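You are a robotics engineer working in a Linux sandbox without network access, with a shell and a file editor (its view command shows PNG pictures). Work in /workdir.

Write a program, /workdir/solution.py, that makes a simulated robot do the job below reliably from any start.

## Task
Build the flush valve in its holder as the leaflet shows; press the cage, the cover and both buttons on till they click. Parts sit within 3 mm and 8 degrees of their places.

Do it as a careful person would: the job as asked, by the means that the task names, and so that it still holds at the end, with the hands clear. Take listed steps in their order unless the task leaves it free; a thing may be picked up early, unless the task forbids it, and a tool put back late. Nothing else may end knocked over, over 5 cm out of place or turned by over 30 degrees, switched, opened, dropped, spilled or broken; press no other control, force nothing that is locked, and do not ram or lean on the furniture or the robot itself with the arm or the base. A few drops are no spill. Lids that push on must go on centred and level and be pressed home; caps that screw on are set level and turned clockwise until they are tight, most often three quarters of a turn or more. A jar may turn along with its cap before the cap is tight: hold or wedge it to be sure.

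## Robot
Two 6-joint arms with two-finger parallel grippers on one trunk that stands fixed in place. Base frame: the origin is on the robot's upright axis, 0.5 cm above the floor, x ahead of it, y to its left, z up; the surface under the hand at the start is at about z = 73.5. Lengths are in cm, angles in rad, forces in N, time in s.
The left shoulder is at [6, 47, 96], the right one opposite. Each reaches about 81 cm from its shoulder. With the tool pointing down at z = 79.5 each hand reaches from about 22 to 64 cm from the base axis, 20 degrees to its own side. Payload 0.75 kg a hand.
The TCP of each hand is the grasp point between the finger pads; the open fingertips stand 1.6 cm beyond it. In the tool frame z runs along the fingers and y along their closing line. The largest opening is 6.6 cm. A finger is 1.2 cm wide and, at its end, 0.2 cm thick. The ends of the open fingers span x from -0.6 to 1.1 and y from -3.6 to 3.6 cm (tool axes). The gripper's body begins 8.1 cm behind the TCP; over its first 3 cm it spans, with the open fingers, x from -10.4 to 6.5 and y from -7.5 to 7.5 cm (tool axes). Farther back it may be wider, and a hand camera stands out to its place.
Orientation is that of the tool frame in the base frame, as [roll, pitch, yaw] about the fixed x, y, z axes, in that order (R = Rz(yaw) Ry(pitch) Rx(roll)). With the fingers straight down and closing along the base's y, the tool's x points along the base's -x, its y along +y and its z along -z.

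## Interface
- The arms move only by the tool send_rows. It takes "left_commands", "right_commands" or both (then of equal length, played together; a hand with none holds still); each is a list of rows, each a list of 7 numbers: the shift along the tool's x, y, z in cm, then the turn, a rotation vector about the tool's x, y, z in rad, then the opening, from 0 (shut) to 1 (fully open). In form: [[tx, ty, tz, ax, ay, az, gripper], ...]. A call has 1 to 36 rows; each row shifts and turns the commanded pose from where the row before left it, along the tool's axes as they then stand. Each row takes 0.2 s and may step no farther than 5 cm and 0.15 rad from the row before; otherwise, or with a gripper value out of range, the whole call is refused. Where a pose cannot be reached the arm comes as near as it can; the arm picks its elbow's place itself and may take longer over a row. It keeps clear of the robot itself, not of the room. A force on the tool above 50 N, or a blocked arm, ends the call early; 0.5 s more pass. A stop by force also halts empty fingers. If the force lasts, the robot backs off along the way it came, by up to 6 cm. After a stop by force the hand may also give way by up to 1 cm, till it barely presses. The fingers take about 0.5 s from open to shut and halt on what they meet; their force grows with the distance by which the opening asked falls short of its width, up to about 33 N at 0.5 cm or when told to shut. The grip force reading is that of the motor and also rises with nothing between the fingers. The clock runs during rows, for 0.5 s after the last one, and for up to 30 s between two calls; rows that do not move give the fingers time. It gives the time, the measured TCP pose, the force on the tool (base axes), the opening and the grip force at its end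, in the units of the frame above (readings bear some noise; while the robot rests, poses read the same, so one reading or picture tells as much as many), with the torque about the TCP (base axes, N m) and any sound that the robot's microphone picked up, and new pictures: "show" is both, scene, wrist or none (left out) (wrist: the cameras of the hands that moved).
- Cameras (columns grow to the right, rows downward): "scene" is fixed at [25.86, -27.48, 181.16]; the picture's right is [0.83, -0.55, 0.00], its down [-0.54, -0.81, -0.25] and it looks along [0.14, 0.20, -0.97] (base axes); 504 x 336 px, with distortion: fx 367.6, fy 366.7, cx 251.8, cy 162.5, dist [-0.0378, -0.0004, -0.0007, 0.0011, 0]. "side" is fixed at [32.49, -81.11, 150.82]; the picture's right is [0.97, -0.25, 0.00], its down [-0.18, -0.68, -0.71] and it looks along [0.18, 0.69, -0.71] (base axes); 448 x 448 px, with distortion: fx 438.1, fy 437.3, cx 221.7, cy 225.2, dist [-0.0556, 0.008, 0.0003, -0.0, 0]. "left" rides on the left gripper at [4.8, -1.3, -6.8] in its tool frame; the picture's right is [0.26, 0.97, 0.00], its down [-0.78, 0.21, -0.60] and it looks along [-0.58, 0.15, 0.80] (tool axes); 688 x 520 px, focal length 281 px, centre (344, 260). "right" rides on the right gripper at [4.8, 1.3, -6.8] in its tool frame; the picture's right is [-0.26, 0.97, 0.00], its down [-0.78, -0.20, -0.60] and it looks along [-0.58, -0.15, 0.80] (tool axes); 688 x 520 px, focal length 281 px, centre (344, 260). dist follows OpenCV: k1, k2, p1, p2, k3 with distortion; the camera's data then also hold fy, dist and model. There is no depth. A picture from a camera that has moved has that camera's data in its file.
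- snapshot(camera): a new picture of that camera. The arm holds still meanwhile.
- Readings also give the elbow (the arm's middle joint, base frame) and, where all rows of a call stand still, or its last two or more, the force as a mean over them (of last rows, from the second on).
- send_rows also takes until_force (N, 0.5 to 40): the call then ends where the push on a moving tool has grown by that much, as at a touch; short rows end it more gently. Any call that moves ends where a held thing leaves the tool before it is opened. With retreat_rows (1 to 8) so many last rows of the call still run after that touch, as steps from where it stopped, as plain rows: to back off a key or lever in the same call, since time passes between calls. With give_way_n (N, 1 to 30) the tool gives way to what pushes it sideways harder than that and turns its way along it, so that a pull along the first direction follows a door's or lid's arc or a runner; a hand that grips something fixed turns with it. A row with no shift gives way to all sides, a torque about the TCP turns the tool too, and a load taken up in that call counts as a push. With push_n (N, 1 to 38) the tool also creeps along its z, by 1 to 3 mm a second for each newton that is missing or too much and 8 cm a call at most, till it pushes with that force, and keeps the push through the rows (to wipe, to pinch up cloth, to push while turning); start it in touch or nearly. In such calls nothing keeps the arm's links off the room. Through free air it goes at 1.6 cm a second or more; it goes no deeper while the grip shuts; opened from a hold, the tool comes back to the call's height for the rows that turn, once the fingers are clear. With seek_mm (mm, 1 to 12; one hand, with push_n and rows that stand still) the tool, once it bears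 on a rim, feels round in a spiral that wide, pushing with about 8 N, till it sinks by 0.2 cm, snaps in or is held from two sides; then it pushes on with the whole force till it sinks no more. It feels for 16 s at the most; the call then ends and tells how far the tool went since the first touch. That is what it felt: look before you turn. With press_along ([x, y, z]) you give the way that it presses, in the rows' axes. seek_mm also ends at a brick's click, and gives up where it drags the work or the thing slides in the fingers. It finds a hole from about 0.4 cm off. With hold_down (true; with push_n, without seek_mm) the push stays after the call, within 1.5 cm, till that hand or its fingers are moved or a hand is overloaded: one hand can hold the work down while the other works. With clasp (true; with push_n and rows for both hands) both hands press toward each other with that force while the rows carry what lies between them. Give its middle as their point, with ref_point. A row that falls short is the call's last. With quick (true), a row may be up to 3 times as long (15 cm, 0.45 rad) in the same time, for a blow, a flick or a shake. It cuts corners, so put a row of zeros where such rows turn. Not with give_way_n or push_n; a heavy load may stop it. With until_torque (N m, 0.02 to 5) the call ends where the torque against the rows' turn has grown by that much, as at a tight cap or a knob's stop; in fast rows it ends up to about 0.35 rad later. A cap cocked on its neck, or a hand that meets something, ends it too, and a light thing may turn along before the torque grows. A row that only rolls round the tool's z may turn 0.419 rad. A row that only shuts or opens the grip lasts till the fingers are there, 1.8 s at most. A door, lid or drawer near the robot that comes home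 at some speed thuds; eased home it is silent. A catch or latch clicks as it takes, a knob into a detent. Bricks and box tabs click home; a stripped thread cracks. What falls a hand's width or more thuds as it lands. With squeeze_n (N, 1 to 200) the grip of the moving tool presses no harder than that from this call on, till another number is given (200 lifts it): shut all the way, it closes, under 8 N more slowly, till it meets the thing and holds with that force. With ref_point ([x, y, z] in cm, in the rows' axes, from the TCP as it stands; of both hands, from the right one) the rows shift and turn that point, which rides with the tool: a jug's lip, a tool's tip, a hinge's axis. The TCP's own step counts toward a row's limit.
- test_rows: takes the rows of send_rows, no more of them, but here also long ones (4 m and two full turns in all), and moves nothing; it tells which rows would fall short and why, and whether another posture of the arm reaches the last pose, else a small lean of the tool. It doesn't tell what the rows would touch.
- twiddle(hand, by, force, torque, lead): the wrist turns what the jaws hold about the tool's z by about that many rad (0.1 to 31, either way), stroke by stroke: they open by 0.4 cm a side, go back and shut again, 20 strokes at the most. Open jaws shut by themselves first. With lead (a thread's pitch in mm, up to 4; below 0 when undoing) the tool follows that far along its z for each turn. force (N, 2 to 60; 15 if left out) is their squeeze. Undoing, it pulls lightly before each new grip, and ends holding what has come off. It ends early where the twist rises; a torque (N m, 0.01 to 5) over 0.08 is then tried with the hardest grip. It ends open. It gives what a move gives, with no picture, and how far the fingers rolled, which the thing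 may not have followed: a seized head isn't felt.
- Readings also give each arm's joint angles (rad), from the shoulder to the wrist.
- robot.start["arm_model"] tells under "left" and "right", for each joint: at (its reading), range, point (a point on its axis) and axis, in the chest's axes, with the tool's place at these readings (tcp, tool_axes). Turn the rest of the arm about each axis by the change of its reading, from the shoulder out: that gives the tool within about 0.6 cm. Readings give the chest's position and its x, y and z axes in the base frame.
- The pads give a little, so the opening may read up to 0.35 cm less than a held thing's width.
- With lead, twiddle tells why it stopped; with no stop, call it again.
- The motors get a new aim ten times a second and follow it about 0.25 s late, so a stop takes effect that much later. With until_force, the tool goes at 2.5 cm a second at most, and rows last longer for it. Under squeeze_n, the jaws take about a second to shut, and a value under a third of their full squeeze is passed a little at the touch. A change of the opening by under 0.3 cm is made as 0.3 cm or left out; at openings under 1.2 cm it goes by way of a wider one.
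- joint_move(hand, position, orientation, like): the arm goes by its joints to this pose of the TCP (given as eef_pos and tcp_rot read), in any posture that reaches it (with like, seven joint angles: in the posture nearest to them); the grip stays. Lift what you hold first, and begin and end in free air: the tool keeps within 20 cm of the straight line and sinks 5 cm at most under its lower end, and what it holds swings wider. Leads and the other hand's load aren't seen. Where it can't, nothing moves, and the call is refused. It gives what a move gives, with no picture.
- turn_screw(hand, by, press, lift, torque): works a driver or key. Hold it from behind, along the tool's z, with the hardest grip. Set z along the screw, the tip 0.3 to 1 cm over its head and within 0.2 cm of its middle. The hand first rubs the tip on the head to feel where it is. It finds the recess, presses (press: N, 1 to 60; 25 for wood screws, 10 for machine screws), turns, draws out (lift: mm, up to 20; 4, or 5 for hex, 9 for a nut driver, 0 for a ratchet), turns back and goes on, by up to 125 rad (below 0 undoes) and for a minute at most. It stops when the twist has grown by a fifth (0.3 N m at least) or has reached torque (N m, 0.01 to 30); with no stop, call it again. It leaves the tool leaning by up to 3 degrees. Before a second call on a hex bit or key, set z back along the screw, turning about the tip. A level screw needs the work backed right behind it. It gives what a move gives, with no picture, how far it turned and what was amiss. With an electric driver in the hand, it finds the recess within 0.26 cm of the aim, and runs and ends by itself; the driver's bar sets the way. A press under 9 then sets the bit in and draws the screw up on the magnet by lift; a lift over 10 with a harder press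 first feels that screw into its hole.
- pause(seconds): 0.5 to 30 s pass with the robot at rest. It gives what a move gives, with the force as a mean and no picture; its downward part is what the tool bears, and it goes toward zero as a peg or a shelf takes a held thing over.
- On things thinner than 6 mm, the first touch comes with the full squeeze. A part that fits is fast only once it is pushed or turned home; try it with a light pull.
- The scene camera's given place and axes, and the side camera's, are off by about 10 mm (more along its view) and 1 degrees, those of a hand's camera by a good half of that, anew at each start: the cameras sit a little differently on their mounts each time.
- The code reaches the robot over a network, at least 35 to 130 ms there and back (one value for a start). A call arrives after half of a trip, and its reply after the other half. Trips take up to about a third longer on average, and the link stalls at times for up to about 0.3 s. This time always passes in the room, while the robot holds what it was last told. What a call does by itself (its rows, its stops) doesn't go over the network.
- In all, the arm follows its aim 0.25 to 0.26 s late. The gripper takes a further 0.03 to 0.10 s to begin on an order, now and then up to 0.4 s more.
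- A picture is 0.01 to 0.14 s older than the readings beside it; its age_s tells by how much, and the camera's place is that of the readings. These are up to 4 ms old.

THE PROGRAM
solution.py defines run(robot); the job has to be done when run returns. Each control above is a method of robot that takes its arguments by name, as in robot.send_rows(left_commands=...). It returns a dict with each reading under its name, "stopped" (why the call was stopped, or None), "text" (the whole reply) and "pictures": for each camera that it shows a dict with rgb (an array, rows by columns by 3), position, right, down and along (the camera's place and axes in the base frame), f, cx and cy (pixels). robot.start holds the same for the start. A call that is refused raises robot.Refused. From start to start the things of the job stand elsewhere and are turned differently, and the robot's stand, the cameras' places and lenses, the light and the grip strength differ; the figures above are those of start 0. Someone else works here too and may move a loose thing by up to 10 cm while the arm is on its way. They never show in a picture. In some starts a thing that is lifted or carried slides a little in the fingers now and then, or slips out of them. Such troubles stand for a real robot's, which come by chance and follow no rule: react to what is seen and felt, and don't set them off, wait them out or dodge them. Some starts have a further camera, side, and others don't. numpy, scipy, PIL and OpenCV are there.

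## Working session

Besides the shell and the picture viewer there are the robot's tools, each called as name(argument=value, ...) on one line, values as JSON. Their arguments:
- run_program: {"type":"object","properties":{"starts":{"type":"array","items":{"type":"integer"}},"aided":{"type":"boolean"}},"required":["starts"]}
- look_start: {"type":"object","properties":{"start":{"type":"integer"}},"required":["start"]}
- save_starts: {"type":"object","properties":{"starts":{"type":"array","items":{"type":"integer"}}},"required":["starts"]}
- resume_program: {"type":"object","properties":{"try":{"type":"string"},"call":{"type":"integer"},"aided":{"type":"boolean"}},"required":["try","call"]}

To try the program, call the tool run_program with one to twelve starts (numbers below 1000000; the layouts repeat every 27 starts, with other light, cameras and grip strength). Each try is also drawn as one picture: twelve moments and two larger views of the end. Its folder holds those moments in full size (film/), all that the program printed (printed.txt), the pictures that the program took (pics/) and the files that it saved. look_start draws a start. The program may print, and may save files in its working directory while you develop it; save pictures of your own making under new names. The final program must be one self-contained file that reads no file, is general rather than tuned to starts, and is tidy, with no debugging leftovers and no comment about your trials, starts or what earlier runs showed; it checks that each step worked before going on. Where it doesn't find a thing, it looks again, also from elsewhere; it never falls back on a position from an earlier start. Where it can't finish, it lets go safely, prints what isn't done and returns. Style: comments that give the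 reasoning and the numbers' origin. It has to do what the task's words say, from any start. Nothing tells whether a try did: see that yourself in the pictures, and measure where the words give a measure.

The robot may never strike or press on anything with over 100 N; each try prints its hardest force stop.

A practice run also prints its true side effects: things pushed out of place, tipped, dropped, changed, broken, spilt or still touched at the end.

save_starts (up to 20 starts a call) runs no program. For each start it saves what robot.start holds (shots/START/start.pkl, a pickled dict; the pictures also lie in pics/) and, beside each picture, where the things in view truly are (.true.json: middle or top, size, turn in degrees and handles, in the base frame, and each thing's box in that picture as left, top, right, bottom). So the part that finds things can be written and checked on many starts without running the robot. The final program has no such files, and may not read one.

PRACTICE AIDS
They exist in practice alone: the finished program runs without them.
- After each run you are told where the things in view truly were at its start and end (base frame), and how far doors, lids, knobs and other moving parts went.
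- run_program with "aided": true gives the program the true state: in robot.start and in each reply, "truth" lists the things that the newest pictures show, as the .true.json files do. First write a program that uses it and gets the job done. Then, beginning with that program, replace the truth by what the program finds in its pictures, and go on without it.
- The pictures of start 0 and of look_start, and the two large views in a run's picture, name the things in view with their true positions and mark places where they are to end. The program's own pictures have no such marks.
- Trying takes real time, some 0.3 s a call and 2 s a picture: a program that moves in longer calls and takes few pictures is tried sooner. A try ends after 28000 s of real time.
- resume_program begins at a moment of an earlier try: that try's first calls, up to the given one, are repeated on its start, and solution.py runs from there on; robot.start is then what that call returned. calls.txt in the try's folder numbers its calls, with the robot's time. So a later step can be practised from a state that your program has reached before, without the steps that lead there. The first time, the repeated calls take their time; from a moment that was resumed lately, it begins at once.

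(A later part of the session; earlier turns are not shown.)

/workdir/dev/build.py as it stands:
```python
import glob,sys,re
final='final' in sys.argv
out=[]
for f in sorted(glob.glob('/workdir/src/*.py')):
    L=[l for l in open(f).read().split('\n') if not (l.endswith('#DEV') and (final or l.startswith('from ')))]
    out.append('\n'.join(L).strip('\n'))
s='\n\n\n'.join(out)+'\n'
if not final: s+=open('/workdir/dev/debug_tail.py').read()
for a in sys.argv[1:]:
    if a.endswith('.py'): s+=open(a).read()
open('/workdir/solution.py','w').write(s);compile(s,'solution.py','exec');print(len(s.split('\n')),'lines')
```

run_program(starts=[223,224,225,226,227,228,229,243,244,245,246,249], aided=false)

```text
start 223: the program ran to its end; ended at 901 s after 650 calls; force stops 0; side effects: none; picture: runs/030_start223/film.png
truly, at the start (base frame, cm): tank gasket middle [27.8, 3.5, 74.2], turned 164.0 degrees; valve seat middle [47.8, 27.7, 79.6], turned 72.0 degrees; valve seal middle [42.5, -13.9, 74.3], turned -110.0 degrees; lift tube middle [37.2, 41.6, 77.4], turned -145.0 degrees; green float middle [66.9, 28.4, 74.7], turned -149.0 degrees; blue float middle [37.3, 9.9, 75.1], turned -1.0 degrees; overflow pipe middle [49.4, -11.8, 79.8], turned -54.0 degrees; overflow funnel middle [54.5, -41.4, 75.1], turned 122.0 degrees; valve cage middle [57.8, -10.2, 76.3], turned 116.0 degrees; top cover middle [31.4, -28.0, 74.9], turned -37.0 degrees; big button middle [38.8, -1.1, 74.4], turned -130.0 degrees; small button middle [48.5, -17.0, 74.4], turned 5.0 degrees
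truly, at the end (base frame, cm): tank gasket middle [48.3, 2.3, 77.6], turned -70.0 degrees; valve seat middle [48.4, 0.3, 81.8], turned -88.0 degrees; valve seal middle [48.3, 2.3, 79.8], turned 3.0 degrees; lift tube middle [48.3, 2.4, 83.3], turned -121.0 degrees; green float middle [48.3, 2.4, 81.8], turned 170.0 degrees; blue float middle [48.3, 2.3, 84.2], turned 42.0 degrees; overflow pipe middle [48.5, -2.9, 84.7], turned 20.0 degrees; overflow funnel middle [48.5, -2.9, 91.0], turned 141.0 degrees; valve cage middle [48.3, 2.3, 83.2], turned -133.0 degrees; top cover middle [48.4, 0.2, 88.3], turned -87.0 degrees; big button middle [48.2, 3.2, 89.5], turned -88.0 degrees; small button middle [48.4, 1.0, 89.5], turned -88.0 degrees
cover: the right arm fell short (stopped in row 5 (right hand): the held thing left the tool; the commanded pose is now the measured one)
small button: the right arm fell short (stopped in row 25 (right hand): the held thing left the tool; the commanded pose is now the measured one)
The valve is built.

start 224: the program ran to its end; ended at 781 s after 607 calls; force stops 0; side effects: none; picture: runs/030_start224/film.png
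truly, at the start (base frame, cm): tank gasket middle [30.6, -2.2, 75.1], turned 46.0 degrees; valve seat middle [42.3, 3.5, 80.2], turned -93.0 degrees; valve seal middle [43.5, 29.1, 75.2], turned 126.0 degrees; lift tube middle [50.1, 26.2, 78.1], turned 167.0 degrees; green float middle [56.9, 20.2, 75.6], turned 12.0 degrees; blue float middle [70.4, 34.0, 76.0], turned 29.0 degrees; overflow pipe middle [46.6, -27.9, 80.4], turned -117.0 degrees; overflow funnel middle [63.8, -5.2, 76.0], turned 139.0 degrees; valve cage middle [58.2, -16.0, 77.1], turned 125.0 degrees; top cover middle [63.5, -38.7, 75.7], turned -73.0 degrees; big button middle [43.4, -15.0, 75.3], turned 46.0 degrees; small button middle [39.2, -8.0, 75.3], turned -40.0 degrees
truly, at the end (base frame, cm): tank gasket middle [49.8, 1.4, 78.3], turned -28.0 degrees; valve seat middle [49.9, -0.5, 82.2], turned -86.0 degrees; valve seal middle [49.7, 1.4, 80.4], turned 124.0 degrees; lift tube middle [49.8, 1.3, 83.7], turned 91.0 degrees; green float middle [49.8, 1.3, 82.3], turned -30.0 degrees; blue float middle [49.8, 1.3, 84.5], turned -7.0 degrees; overflow pipe middle [50.2, -3.4, 84.9], turned -99.0 degrees; overflow funnel middle [50.2, -3.4, 90.8], turned 158.0 degrees; valve cage middle [49.8, 1.4, 83.5], turned -129.0 degrees; top cover middle [49.9, -0.6, 88.3], turned -85.0 degrees; big button middle [49.7, 2.3, 89.3], turned -86.0 degrees; small button middle [49.9, 0.2, 89.3], turned -85.0 degrees
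gasket: the fingers missed it
The valve is built.

start 225: the program ran to its end; ended at 727 s after 531 calls; force stops 0; side effects: none; picture: runs/030_start225/film.png
truly, at the start (base frame, cm): tank gasket middle [33.7, 2.5, 73.5], turned -141.0 degrees; valve seat middle [39.9, 18.3, 78.7], turned 88.0 degrees; valve seal middle [61.4, 11.0, 73.6], turned -33.0 degrees; lift tube middle [54.1, 32.5, 76.6], turned -2.0 degrees; green float middle [64.7, 41.3, 74.0], turned -57.0 degrees; blue float middle [63.2, 25.0, 74.4], turned 10.0 degrees; overflow pipe middle [51.6, -22.9, 78.9], turned -92.0 degrees; overflow funnel middle [27.2, -12.1, 74.4], turned 110.0 degrees; valve cage middle [53.0, -14.3, 75.5], turned 35.0 degrees; top cover middle [45.0, -14.3, 74.1], turned -83.0 degrees; big button middle [43.6, 7.6, 73.7], turned -15.0 degrees; small button middle [62.5, -11.2, 73.7], turned -115.0 degrees
truly, at the end (base frame, cm): tank gasket middle [52.9, 3.5, 76.8], turned 144.0 degrees; valve seat middle [53.0, 1.6, 80.9], turned -89.0 degrees; valve seal middle [53.0, 3.5, 78.9], turned -61.0 degrees; lift tube middle [53.0, 3.5, 82.3], turned -160.0 degrees; green float middle [53.0, 3.6, 80.9], turned -70.0 degrees; blue float middle [53.0, 3.6, 83.2], turned -70.0 degrees; overflow pipe middle [53.0, -1.6, 83.7], turned -115.0 degrees; overflow funnel middle [53.0, -1.6, 89.8], turned 48.0 degrees; valve cage middle [53.0, 3.5, 82.2], turned -135.0 degrees; top cover middle [53.0, 1.5, 87.2], turned -89.0 degrees; big button middle [52.9, 4.4, 88.3], turned -88.0 degrees; small button middle [53.0, 2.2, 88.3], turned 92.0 degrees
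The valve is built.

start 226: the program ran to its end; ended at 938 s after 657 calls; force stops 0; side effects: none; picture: runs/030_start226/film.png
truly, at the start (base frame, cm): tank gasket middle [53.1, 18.0, 74.8], turned -178.0 degrees; valve seat middle [34.2, 15.4, 80.3], turned -152.0 degrees; valve seal middle [63.0, 36.0, 74.9], turned -24.0 degrees; lift tube middle [49.6, 28.7, 78.1], turned 56.0 degrees; green float middle [36.1, 5.4, 75.3], turned 43.0 degrees; blue float middle [40.4, 26.9, 75.7], turned 168.0 degrees; overflow pipe middle [45.0, -24.7, 80.5], turned -119.0 degrees; overflow funnel middle [58.9, 0.7, 75.7], turned -168.0 degrees; valve cage middle [62.6, -12.7, 76.9], turned 158.0 degrees; top cover middle [53.3, -27.4, 75.4], turned -90.0 degrees; big button middle [47.8, -12.9, 75.0], turned -34.0 degrees; small button middle [53.9, -13.6, 75.0], turned -74.0 degrees
truly, at the end (base frame, cm): tank gasket middle [47.8, 1.7, 78.3], turned 115.0 degrees; valve seat middle [47.9, -0.3, 82.5], turned -88.0 degrees; valve seal middle [47.9, 1.7, 80.5], turned -31.0 degrees; lift tube middle [47.8, 1.7, 84.1], turned -27.0 degrees; green float middle [47.8, 1.6, 82.6], turned 78.0 degrees; blue float middle [47.8, 1.7, 85.0], turned 93.0 degrees; overflow pipe middle [48.0, -3.6, 85.5], turned -19.0 degrees; overflow funnel middle [48.1, -3.6, 92.0], turned -168.0 degrees; valve cage middle [47.9, 1.7, 84.0], turned -133.0 degrees; top cover middle [48.0, -0.5, 89.2], turned -88.0 degrees; big button middle [47.8, 2.7, 90.3], turned -88.0 degrees; small button middle [47.9, 0.4, 90.3], turned -88.0 degrees
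small button: the right arm can't reach there
The valve is built.

start 227: the program ran to its end; ended at 816 s after 578 calls; force stops 0; side effects: none; picture: runs/030_start227/film.png
truly, at the start (base frame, cm): tank gasket middle [35.0, 3.4, 73.6], turned 116.0 degrees; valve seat middle [57.1, 27.5, 78.9], turned 19.0 degrees; valve seal middle [66.8, 10.7, 73.7], turned 119.0 degrees; lift tube middle [45.7, 29.1, 76.7], turned 147.0 degrees; green float middle [59.7, 41.5, 74.1], turned 62.0 degrees; blue float middle [43.8, 39.3, 74.5], turned 100.0 degrees; overflow pipe middle [57.7, -12.4, 79.1], turned -102.0 degrees; overflow funnel middle [53.6, -6.2, 74.5], turned 2.0 degrees; valve cage middle [44.4, -10.2, 75.7], turned 74.0 degrees; top cover middle [48.4, -20.4, 74.3], turned -6.0 degrees; big button middle [58.9, -17.5, 73.8], turned 74.0 degrees; small button middle [67.9, -34.8, 73.8], turned 62.0 degrees
truly, at the end (base frame, cm): tank gasket middle [48.9, 10.3, 76.9], turned 114.0 degrees; valve seat middle [49.1, 8.3, 81.0], turned -87.0 degrees; valve seal middle [49.0, 10.2, 79.0], turned 87.0 degrees; lift tube middle [49.0, 10.2, 82.5], turned 66.0 degrees; green float middle [49.1, 10.2, 81.0], turned -26.0 degrees; blue float middle [49.0, 10.2, 83.3], turned -10.0 degrees; overflow pipe middle [49.2, 5.2, 83.8], turned -99.0 degrees; overflow funnel middle [49.3, 5.2, 89.9], turned -5.0 degrees; valve cage middle [49.0, 10.2, 82.4], turned 48.0 degrees; top cover middle [49.1, 8.2, 87.3], turned -87.0 degrees; big button middle [48.9, 11.1, 88.4], turned -86.0 degrees; small button middle [49.1, 8.9, 88.4], turned -87.0 degrees
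The valve is built.

start 228: the program ran to its end; ended at 835 s after 616 calls; force stops 0; side effects: none; picture: runs/030_start228/film.png
truly, at the start (base frame, cm): tank gasket middle [34.8, 34.9, 73.7], turned -27.0 degrees; valve seat middle [44.6, 16.0, 78.8], turned 11.0 degrees; valve seal middle [64.7, 8.8, 73.8], turned -128.0 degrees; lift tube middle [51.5, 39.7, 76.7], turned -165.0 degrees; green float middle [43.6, -0.4, 74.2], turned 5.0 degrees; blue float middle [48.5, 24.6, 74.6], turned 101.0 degrees; overflow pipe middle [62.2, -13.9, 78.9], turned -104.0 degrees; overflow funnel middle [37.7, -15.0, 74.6], turned -109.0 degrees; valve cage middle [34.1, 6.4, 75.7], turned 59.0 degrees; top cover middle [51.2, -20.5, 74.3], turned -46.0 degrees; big button middle [54.3, -31.7, 73.9], turned -11.0 degrees; small button middle [60.2, -31.1, 73.9], turned 73.0 degrees
truly, at the end (base frame, cm): tank gasket middle [50.9, 8.2, 76.9], turned 49.0 degrees; valve seat middle [51.0, 6.4, 80.8], turned -85.0 degrees; valve seal middle [50.8, 8.2, 78.9], turned -167.0 degrees; lift tube middle [50.8, 8.2, 82.2], turned 110.0 degrees; green float middle [50.9, 8.2, 80.8], turned -21.0 degrees; blue float middle [50.8, 8.2, 83.0], turned 29.0 degrees; overflow pipe middle [51.3, 3.4, 83.5], turned -86.0 degrees; overflow funnel middle [51.3, 3.4, 89.3], turned -160.0 degrees; valve cage middle [50.9, 8.2, 82.1], turned 52.0 degrees; top cover middle [51.1, 6.2, 86.8], turned -84.0 degrees; big button middle [50.8, 9.1, 87.9], turned 96.0 degrees; small button middle [51.0, 7.0, 87.9], turned -83.0 degrees
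The valve is built.

start 229: the program ran to its end; ended at 955 s after 655 calls; force stops 0; side effects: none; picture: runs/030_start229/film.png
truly, at the start (base frame, cm): tank gasket middle [54.4, 18.9, 73.8], turned 29.0 degrees; valve seat middle [39.9, 37.8, 79.0], turned 147.0 degrees; valve seal middle [35.5, 22.0, 73.9], turned -23.0 degrees; lift tube middle [60.3, 6.4, 76.9], turned -16.0 degrees; green float middle [64.6, 32.9, 74.3], turned 117.0 degrees; blue float middle [63.9, 19.7, 74.7], turned -8.0 degrees; overflow pipe middle [41.9, -17.0, 79.2], turned -124.0 degrees; overflow funnel middle [47.8, -28.3, 74.7], turned -160.0 degrees; valve cage middle [55.9, -3.2, 75.8], turned -25.0 degrees; top cover middle [32.0, 6.0, 74.5], turned -63.0 degrees; big button middle [59.6, -17.3, 74.0], turned 98.0 degrees; small button middle [29.3, -4.6, 74.0], turned -154.0 degrees
truly, at the end (base frame, cm): tank gasket middle [48.1, 5.4, 77.1], turned 43.0 degrees; valve seat middle [48.0, 3.5, 81.1], turned -93.0 degrees; valve seal middle [48.1, 5.4, 79.1], turned -3.0 degrees; lift tube middle [48.1, 5.4, 82.6], turned -41.0 degrees; green float middle [48.1, 5.3, 81.1], turned 79.0 degrees; blue float middle [48.1, 5.3, 83.4], turned -31.0 degrees; overflow pipe middle [47.9, 0.4, 83.9], turned -120.0 degrees; overflow funnel middle [47.8, 0.3, 89.9], turned -165.0 degrees; valve cage middle [48.1, 5.3, 82.4], turned 130.0 degrees; top cover middle [48.0, 3.3, 87.3], turned -93.0 degrees; big button middle [48.2, 6.2, 88.4], turned 88.0 degrees; small button middle [48.1, 4.1, 88.4], turned -92.0 degrees
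seat: it doesn't show clearly in the hand
seat: the left arm fell short (out of reach)
cage: the right arm fell short (stopped in row 7 (right hand): the held thing left the tool; the commanded pose is now the measured one)
The valve is built.

start 243: the program ran to its end; ended at 1248 s after 953 calls; force stops 0; side effects: none; picture: runs/030_start243/film.png
truly, at the start (base frame, cm): tank gasket middle [37.9, 27.3, 74.0], turned -77.0 degrees; valve seat middle [33.5, -11.0, 79.5], turned -29.0 degrees; valve seal middle [21.2, 15.6, 74.1], turned -152.0 degrees; lift tube middle [48.9, 18.6, 77.3], turned -138.0 degrees; green float middle [43.7, 4.5, 74.5], turned -172.0 degrees; blue float middle [61.9, 26.2, 74.9], turned -7.0 degrees; overflow pipe middle [66.4, -23.4, 79.7], turned -99.0 degrees; overflow funnel middle [39.2, -47.0, 74.9], turned 74.0 degrees; valve cage middle [49.4, -49.3, 76.1], turned -70.0 degrees; top cover middle [45.5, -27.5, 74.7], turned -150.0 degrees; big button middle [46.3, -39.6, 74.2], turned -172.0 degrees; small button middle [40.7, -20.0, 74.2], turned 1.0 degrees
truly, at the end (base frame, cm): tank gasket middle [49.3, -7.6, 77.5], turned -10.0 degrees; valve seat middle [49.4, -9.7, 81.7], turned -86.0 degrees; valve seal middle [49.3, -7.7, 79.7], turned -36.0 degrees; lift tube middle [49.3, -7.7, 83.3], turned -112.0 degrees; green float middle [49.3, -7.7, 81.7], turned -97.0 degrees; blue float middle [49.3, -7.7, 84.2], turned 39.0 degrees; overflow pipe middle [49.6, -12.9, 85.1], turned -26.0 degrees; overflow funnel middle [49.5, -12.9, 91.5], turned 50.0 degrees; valve cage middle [49.3, -7.7, 83.1], turned -41.0 degrees; top cover middle [49.4, -9.8, 88.3], turned -86.0 degrees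; big button middle [46.3, -39.6, 74.2], turned -172.0 degrees; small button middle [40.7, -20.0, 74.2], turned 1.0 degrees
funnel: it has left the fingers
funnel: it has left the fingers
funnel: it has left the fingers
funnel: the right arm fell short (stopped in row 5 (right hand): the held thing left the tool; the commanded pose is now the measured one)
funnel: it has left the fingers
funnel: it has left the fingers
funnel: it has left the fingers
funnel: it has left the fingers
funnel: it has left the fingers
funnel: it has left the fingers
funnel: it has left the fingers
funnel: it has left the fingers
funnel: it has left the fingers
funnel: it has left the fingers
funnel: the right arm fell short (stopped in row 2 (right hand): the held thing left the tool; the commanded pose is now the measured one)
Not fitted: funnel, big button, small button

start 244: the program ran to its end; ended at 779 s after 568 calls; force stops 0; side effects: none; picture: runs/030_start244/film.png
truly, at the start (base frame, cm): tank gasket middle [31.3, 3.4, 74.2], turned 46.0 degrees; valve seat middle [43.9, 18.5, 79.5], turned -127.0 degrees; valve seal middle [35.4, 40.4, 74.3], turned -32.0 degrees; lift tube middle [54.9, 20.1, 77.3], turned -83.0 degrees; green float middle [32.7, -7.8, 74.7], turned 17.0 degrees; blue float middle [47.7, 31.8, 75.1], turned -3.0 degrees; overflow pipe middle [44.4, -26.8, 79.7], turned -77.0 degrees; overflow funnel middle [48.5, -19.3, 75.1], turned 148.0 degrees; valve cage middle [56.7, -0.9, 76.3], turned 2.0 degrees; top cover middle [62.3, -13.5, 74.9], turned -71.0 degrees; big button middle [52.6, -40.2, 74.4], turned -23.0 degrees; small button middle [56.3, -28.0, 74.4], turned -168.0 degrees
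truly, at the end (base frame, cm): tank gasket middle [47.8, -0.3, 77.5], turned 0.0 degrees; valve seat middle [47.9, -2.2, 81.6], turned -88.0 degrees; valve seal middle [47.8, -0.4, 79.6], turned 154.0 degrees; lift tube middle [47.8, -0.3, 83.1], turned 143.0 degrees; green float middle [47.7, -0.3, 81.6], turned -11.0 degrees; blue float middle [47.7, -0.3, 84.0], turned -128.0 degrees; overflow pipe middle [48.0, -5.3, 84.4], turned -53.0 degrees; overflow funnel middle [48.0, -5.3, 90.6], turned 83.0 degrees; valve cage middle [47.8, -0.3, 83.0], turned 137.0 degrees; top cover middle [47.9, -2.3, 87.9], turned -88.0 degrees; big button middle [47.8, 0.6, 89.0], turned 93.0 degrees; small button middle [47.8, -1.6, 89.0], turned -87.0 degrees
The valve is built.

start 245: the program ran to its end; ended at 853 s after 615 calls; force stops 0; side effects: none; picture: runs/030_start245/film.png
truly, at the start (base frame, cm): tank gasket middle [31.3, -4.9, 74.1], turned 113.0 degrees; valve seat middle [34.1, 13.8, 79.3], turned -169.0 degrees; valve seal middle [57.3, -4.7, 74.2], turned -164.0 degrees; lift tube middle [44.3, 4.8, 77.2], turned 63.0 degrees; green float middle [39.0, -10.7, 74.6], turned 158.0 degrees; blue float middle [55.4, 5.5, 75.0], turned -127.0 degrees; overflow pipe middle [48.6, -30.4, 79.5], turned -84.0 degrees; overflow funnel middle [55.1, -27.7, 75.0], turned 38.0 degrees; valve cage middle [58.0, -39.7, 76.1], turned 155.0 degrees; top cover middle [52.8, -17.7, 74.8], turned 104.0 degrees; big button middle [65.2, -48.2, 74.3], turned 107.0 degrees; small button middle [34.4, -35.0, 74.3], turned 62.0 degrees
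truly, at the end (base frame, cm): tank gasket middle [49.1, -4.4, 77.4], turned -161.0 degrees; valve seat middle [48.9, -6.4, 81.4], turned -94.0 degrees; valve seal middle [49.1, -4.5, 79.5], turned -147.0 degrees; lift tube middle [49.0, -4.5, 82.9], turned -49.0 degrees; green float middle [49.0, -4.5, 81.5], turned -128.0 degrees; blue float middle [49.0, -4.4, 83.8], turned -124.0 degrees; overflow pipe middle [48.7, -9.5, 84.2], turned -60.0 degrees; overflow funnel middle [48.8, -9.4, 90.3], turned 74.0 degrees; valve cage middle [49.0, -4.5, 82.8], turned -49.0 degrees; top cover middle [48.9, -6.5, 87.7], turned -92.0 degrees; big button middle [49.1, -3.6, 88.8], turned -92.0 degrees; small button middle [49.0, -5.7, 88.8], turned 87.0 degrees
The valve is built.

start 246: the program ran to its end; ended at 870 s after 613 calls; force stops 0; side effects: none; picture: runs/030_start246/film.png
truly, at the start (base frame, cm): tank gasket middle [58.5, 19.2, 74.5], turned -105.0 degrees; valve seat middle [35.0, 3.9, 79.7], turned 108.0 degrees; valve seal middle [55.6, -9.9, 74.6], turned -169.0 degrees; lift tube middle [50.6, 32.3, 77.6], turned 90.0 degrees; green float middle [56.8, 45.1, 75.0], turned -175.0 degrees; blue float middle [47.8, 46.5, 75.4], turned 110.0 degrees; overflow pipe middle [45.7, -10.8, 79.9], turned -65.0 degrees; overflow funnel middle [34.5, -22.3, 75.4], turned -174.0 degrees; valve cage middle [62.7, 3.3, 76.5], turned -167.0 degrees; top cover middle [60.7, -34.8, 75.1], turned 111.0 degrees; big button middle [40.6, -7.5, 74.7], turned -137.0 degrees; small button middle [64.3, -5.0, 74.7], turned -6.0 degrees
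truly, at the end (base frame, cm): tank gasket middle [53.7, 7.4, 77.8], turned -162.0 degrees; valve seat middle [53.5, 5.5, 81.8], turned -95.0 degrees; valve seal middle [53.7, 7.4, 79.9], turned 2.0 degrees; lift tube middle [53.7, 7.4, 83.2], turned 11.0 degrees; green float middle [53.7, 7.3, 81.8], turned 41.0 degrees; blue float middle [53.6, 7.3, 84.1], turned 11.0 degrees; overflow pipe middle [53.2, 2.4, 84.6], turned -108.0 degrees; overflow funnel middle [53.2, 2.5, 90.6], turned 118.0 degrees; valve cage middle [53.7, 7.3, 83.1], turned -141.0 degrees; top cover middle [53.5, 5.3, 88.0], turned -95.0 degrees; big button middle [53.8, 8.3, 89.1], turned -95.0 degrees; small button middle [53.6, 6.1, 89.1], turned -94.0 degrees
seal: the right arm can't reach there
seal: the right arm fell short (stopped in row 10 (right hand): the held thing left the tool; the commanded pose is now the measured one)
The valve is built.

start 249: the program ran to its end; ended at 914 s after 673 calls; force stops 0; side effects: none; picture: runs/030_start249/film.png
truly, at the start (base frame, cm): tank gasket middle [52.1, 10.6, 74.3], turned -83.0 degrees; valve seat middle [42.9, 29.8, 79.5], turned -5.0 degrees; valve seal middle [59.5, 33.1, 74.4], turned 75.0 degrees; lift tube middle [41.7, 1.2, 77.4], turned 75.0 degrees; green float middle [58.2, -21.6, 74.8], turned -49.0 degrees; blue float middle [66.6, 30.4, 75.2], turned 135.0 degrees; overflow pipe middle [47.4, -34.5, 79.7], turned -87.0 degrees; overflow funnel middle [32.8, -22.4, 75.2], turned 50.0 degrees; valve cage middle [64.0, -33.1, 76.3], turned 145.0 degrees; top cover middle [27.2, -31.5, 75.0], turned 96.0 degrees; big button middle [45.4, -44.2, 74.5], turned -164.0 degrees; small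 button middle [38.9, -16.4, 74.5], turned -166.0 degrees
truly, at the end (base frame, cm): tank gasket middle [49.9, -4.2, 77.6], turned -63.0 degrees; valve seat middle [49.7, -6.1, 81.6], turned -94.0 degrees; valve seal middle [49.9, -4.3, 79.5], turned 100.0 degrees; lift tube middle [49.9, -4.2, 83.0], turned 92.0 degrees; blue float middle [49.8, -4.2, 83.9], turned 123.0 degrees; overflow pipe middle [49.5, -9.1, 84.3], turned -64.0 degrees; overflow funnel middle [49.6, -9.0, 90.4], turned 104.0 degrees; valve cage middle [49.9, -4.2, 82.9], turned -49.0 degrees; top cover middle [49.7, -6.2, 87.7], turned -94.0 degrees; big button middle [49.9, -3.3, 88.8], turned -93.0 degrees; small button middle [49.8, -5.5, 88.8], turned -91.0 degrees
The valve is built.
```

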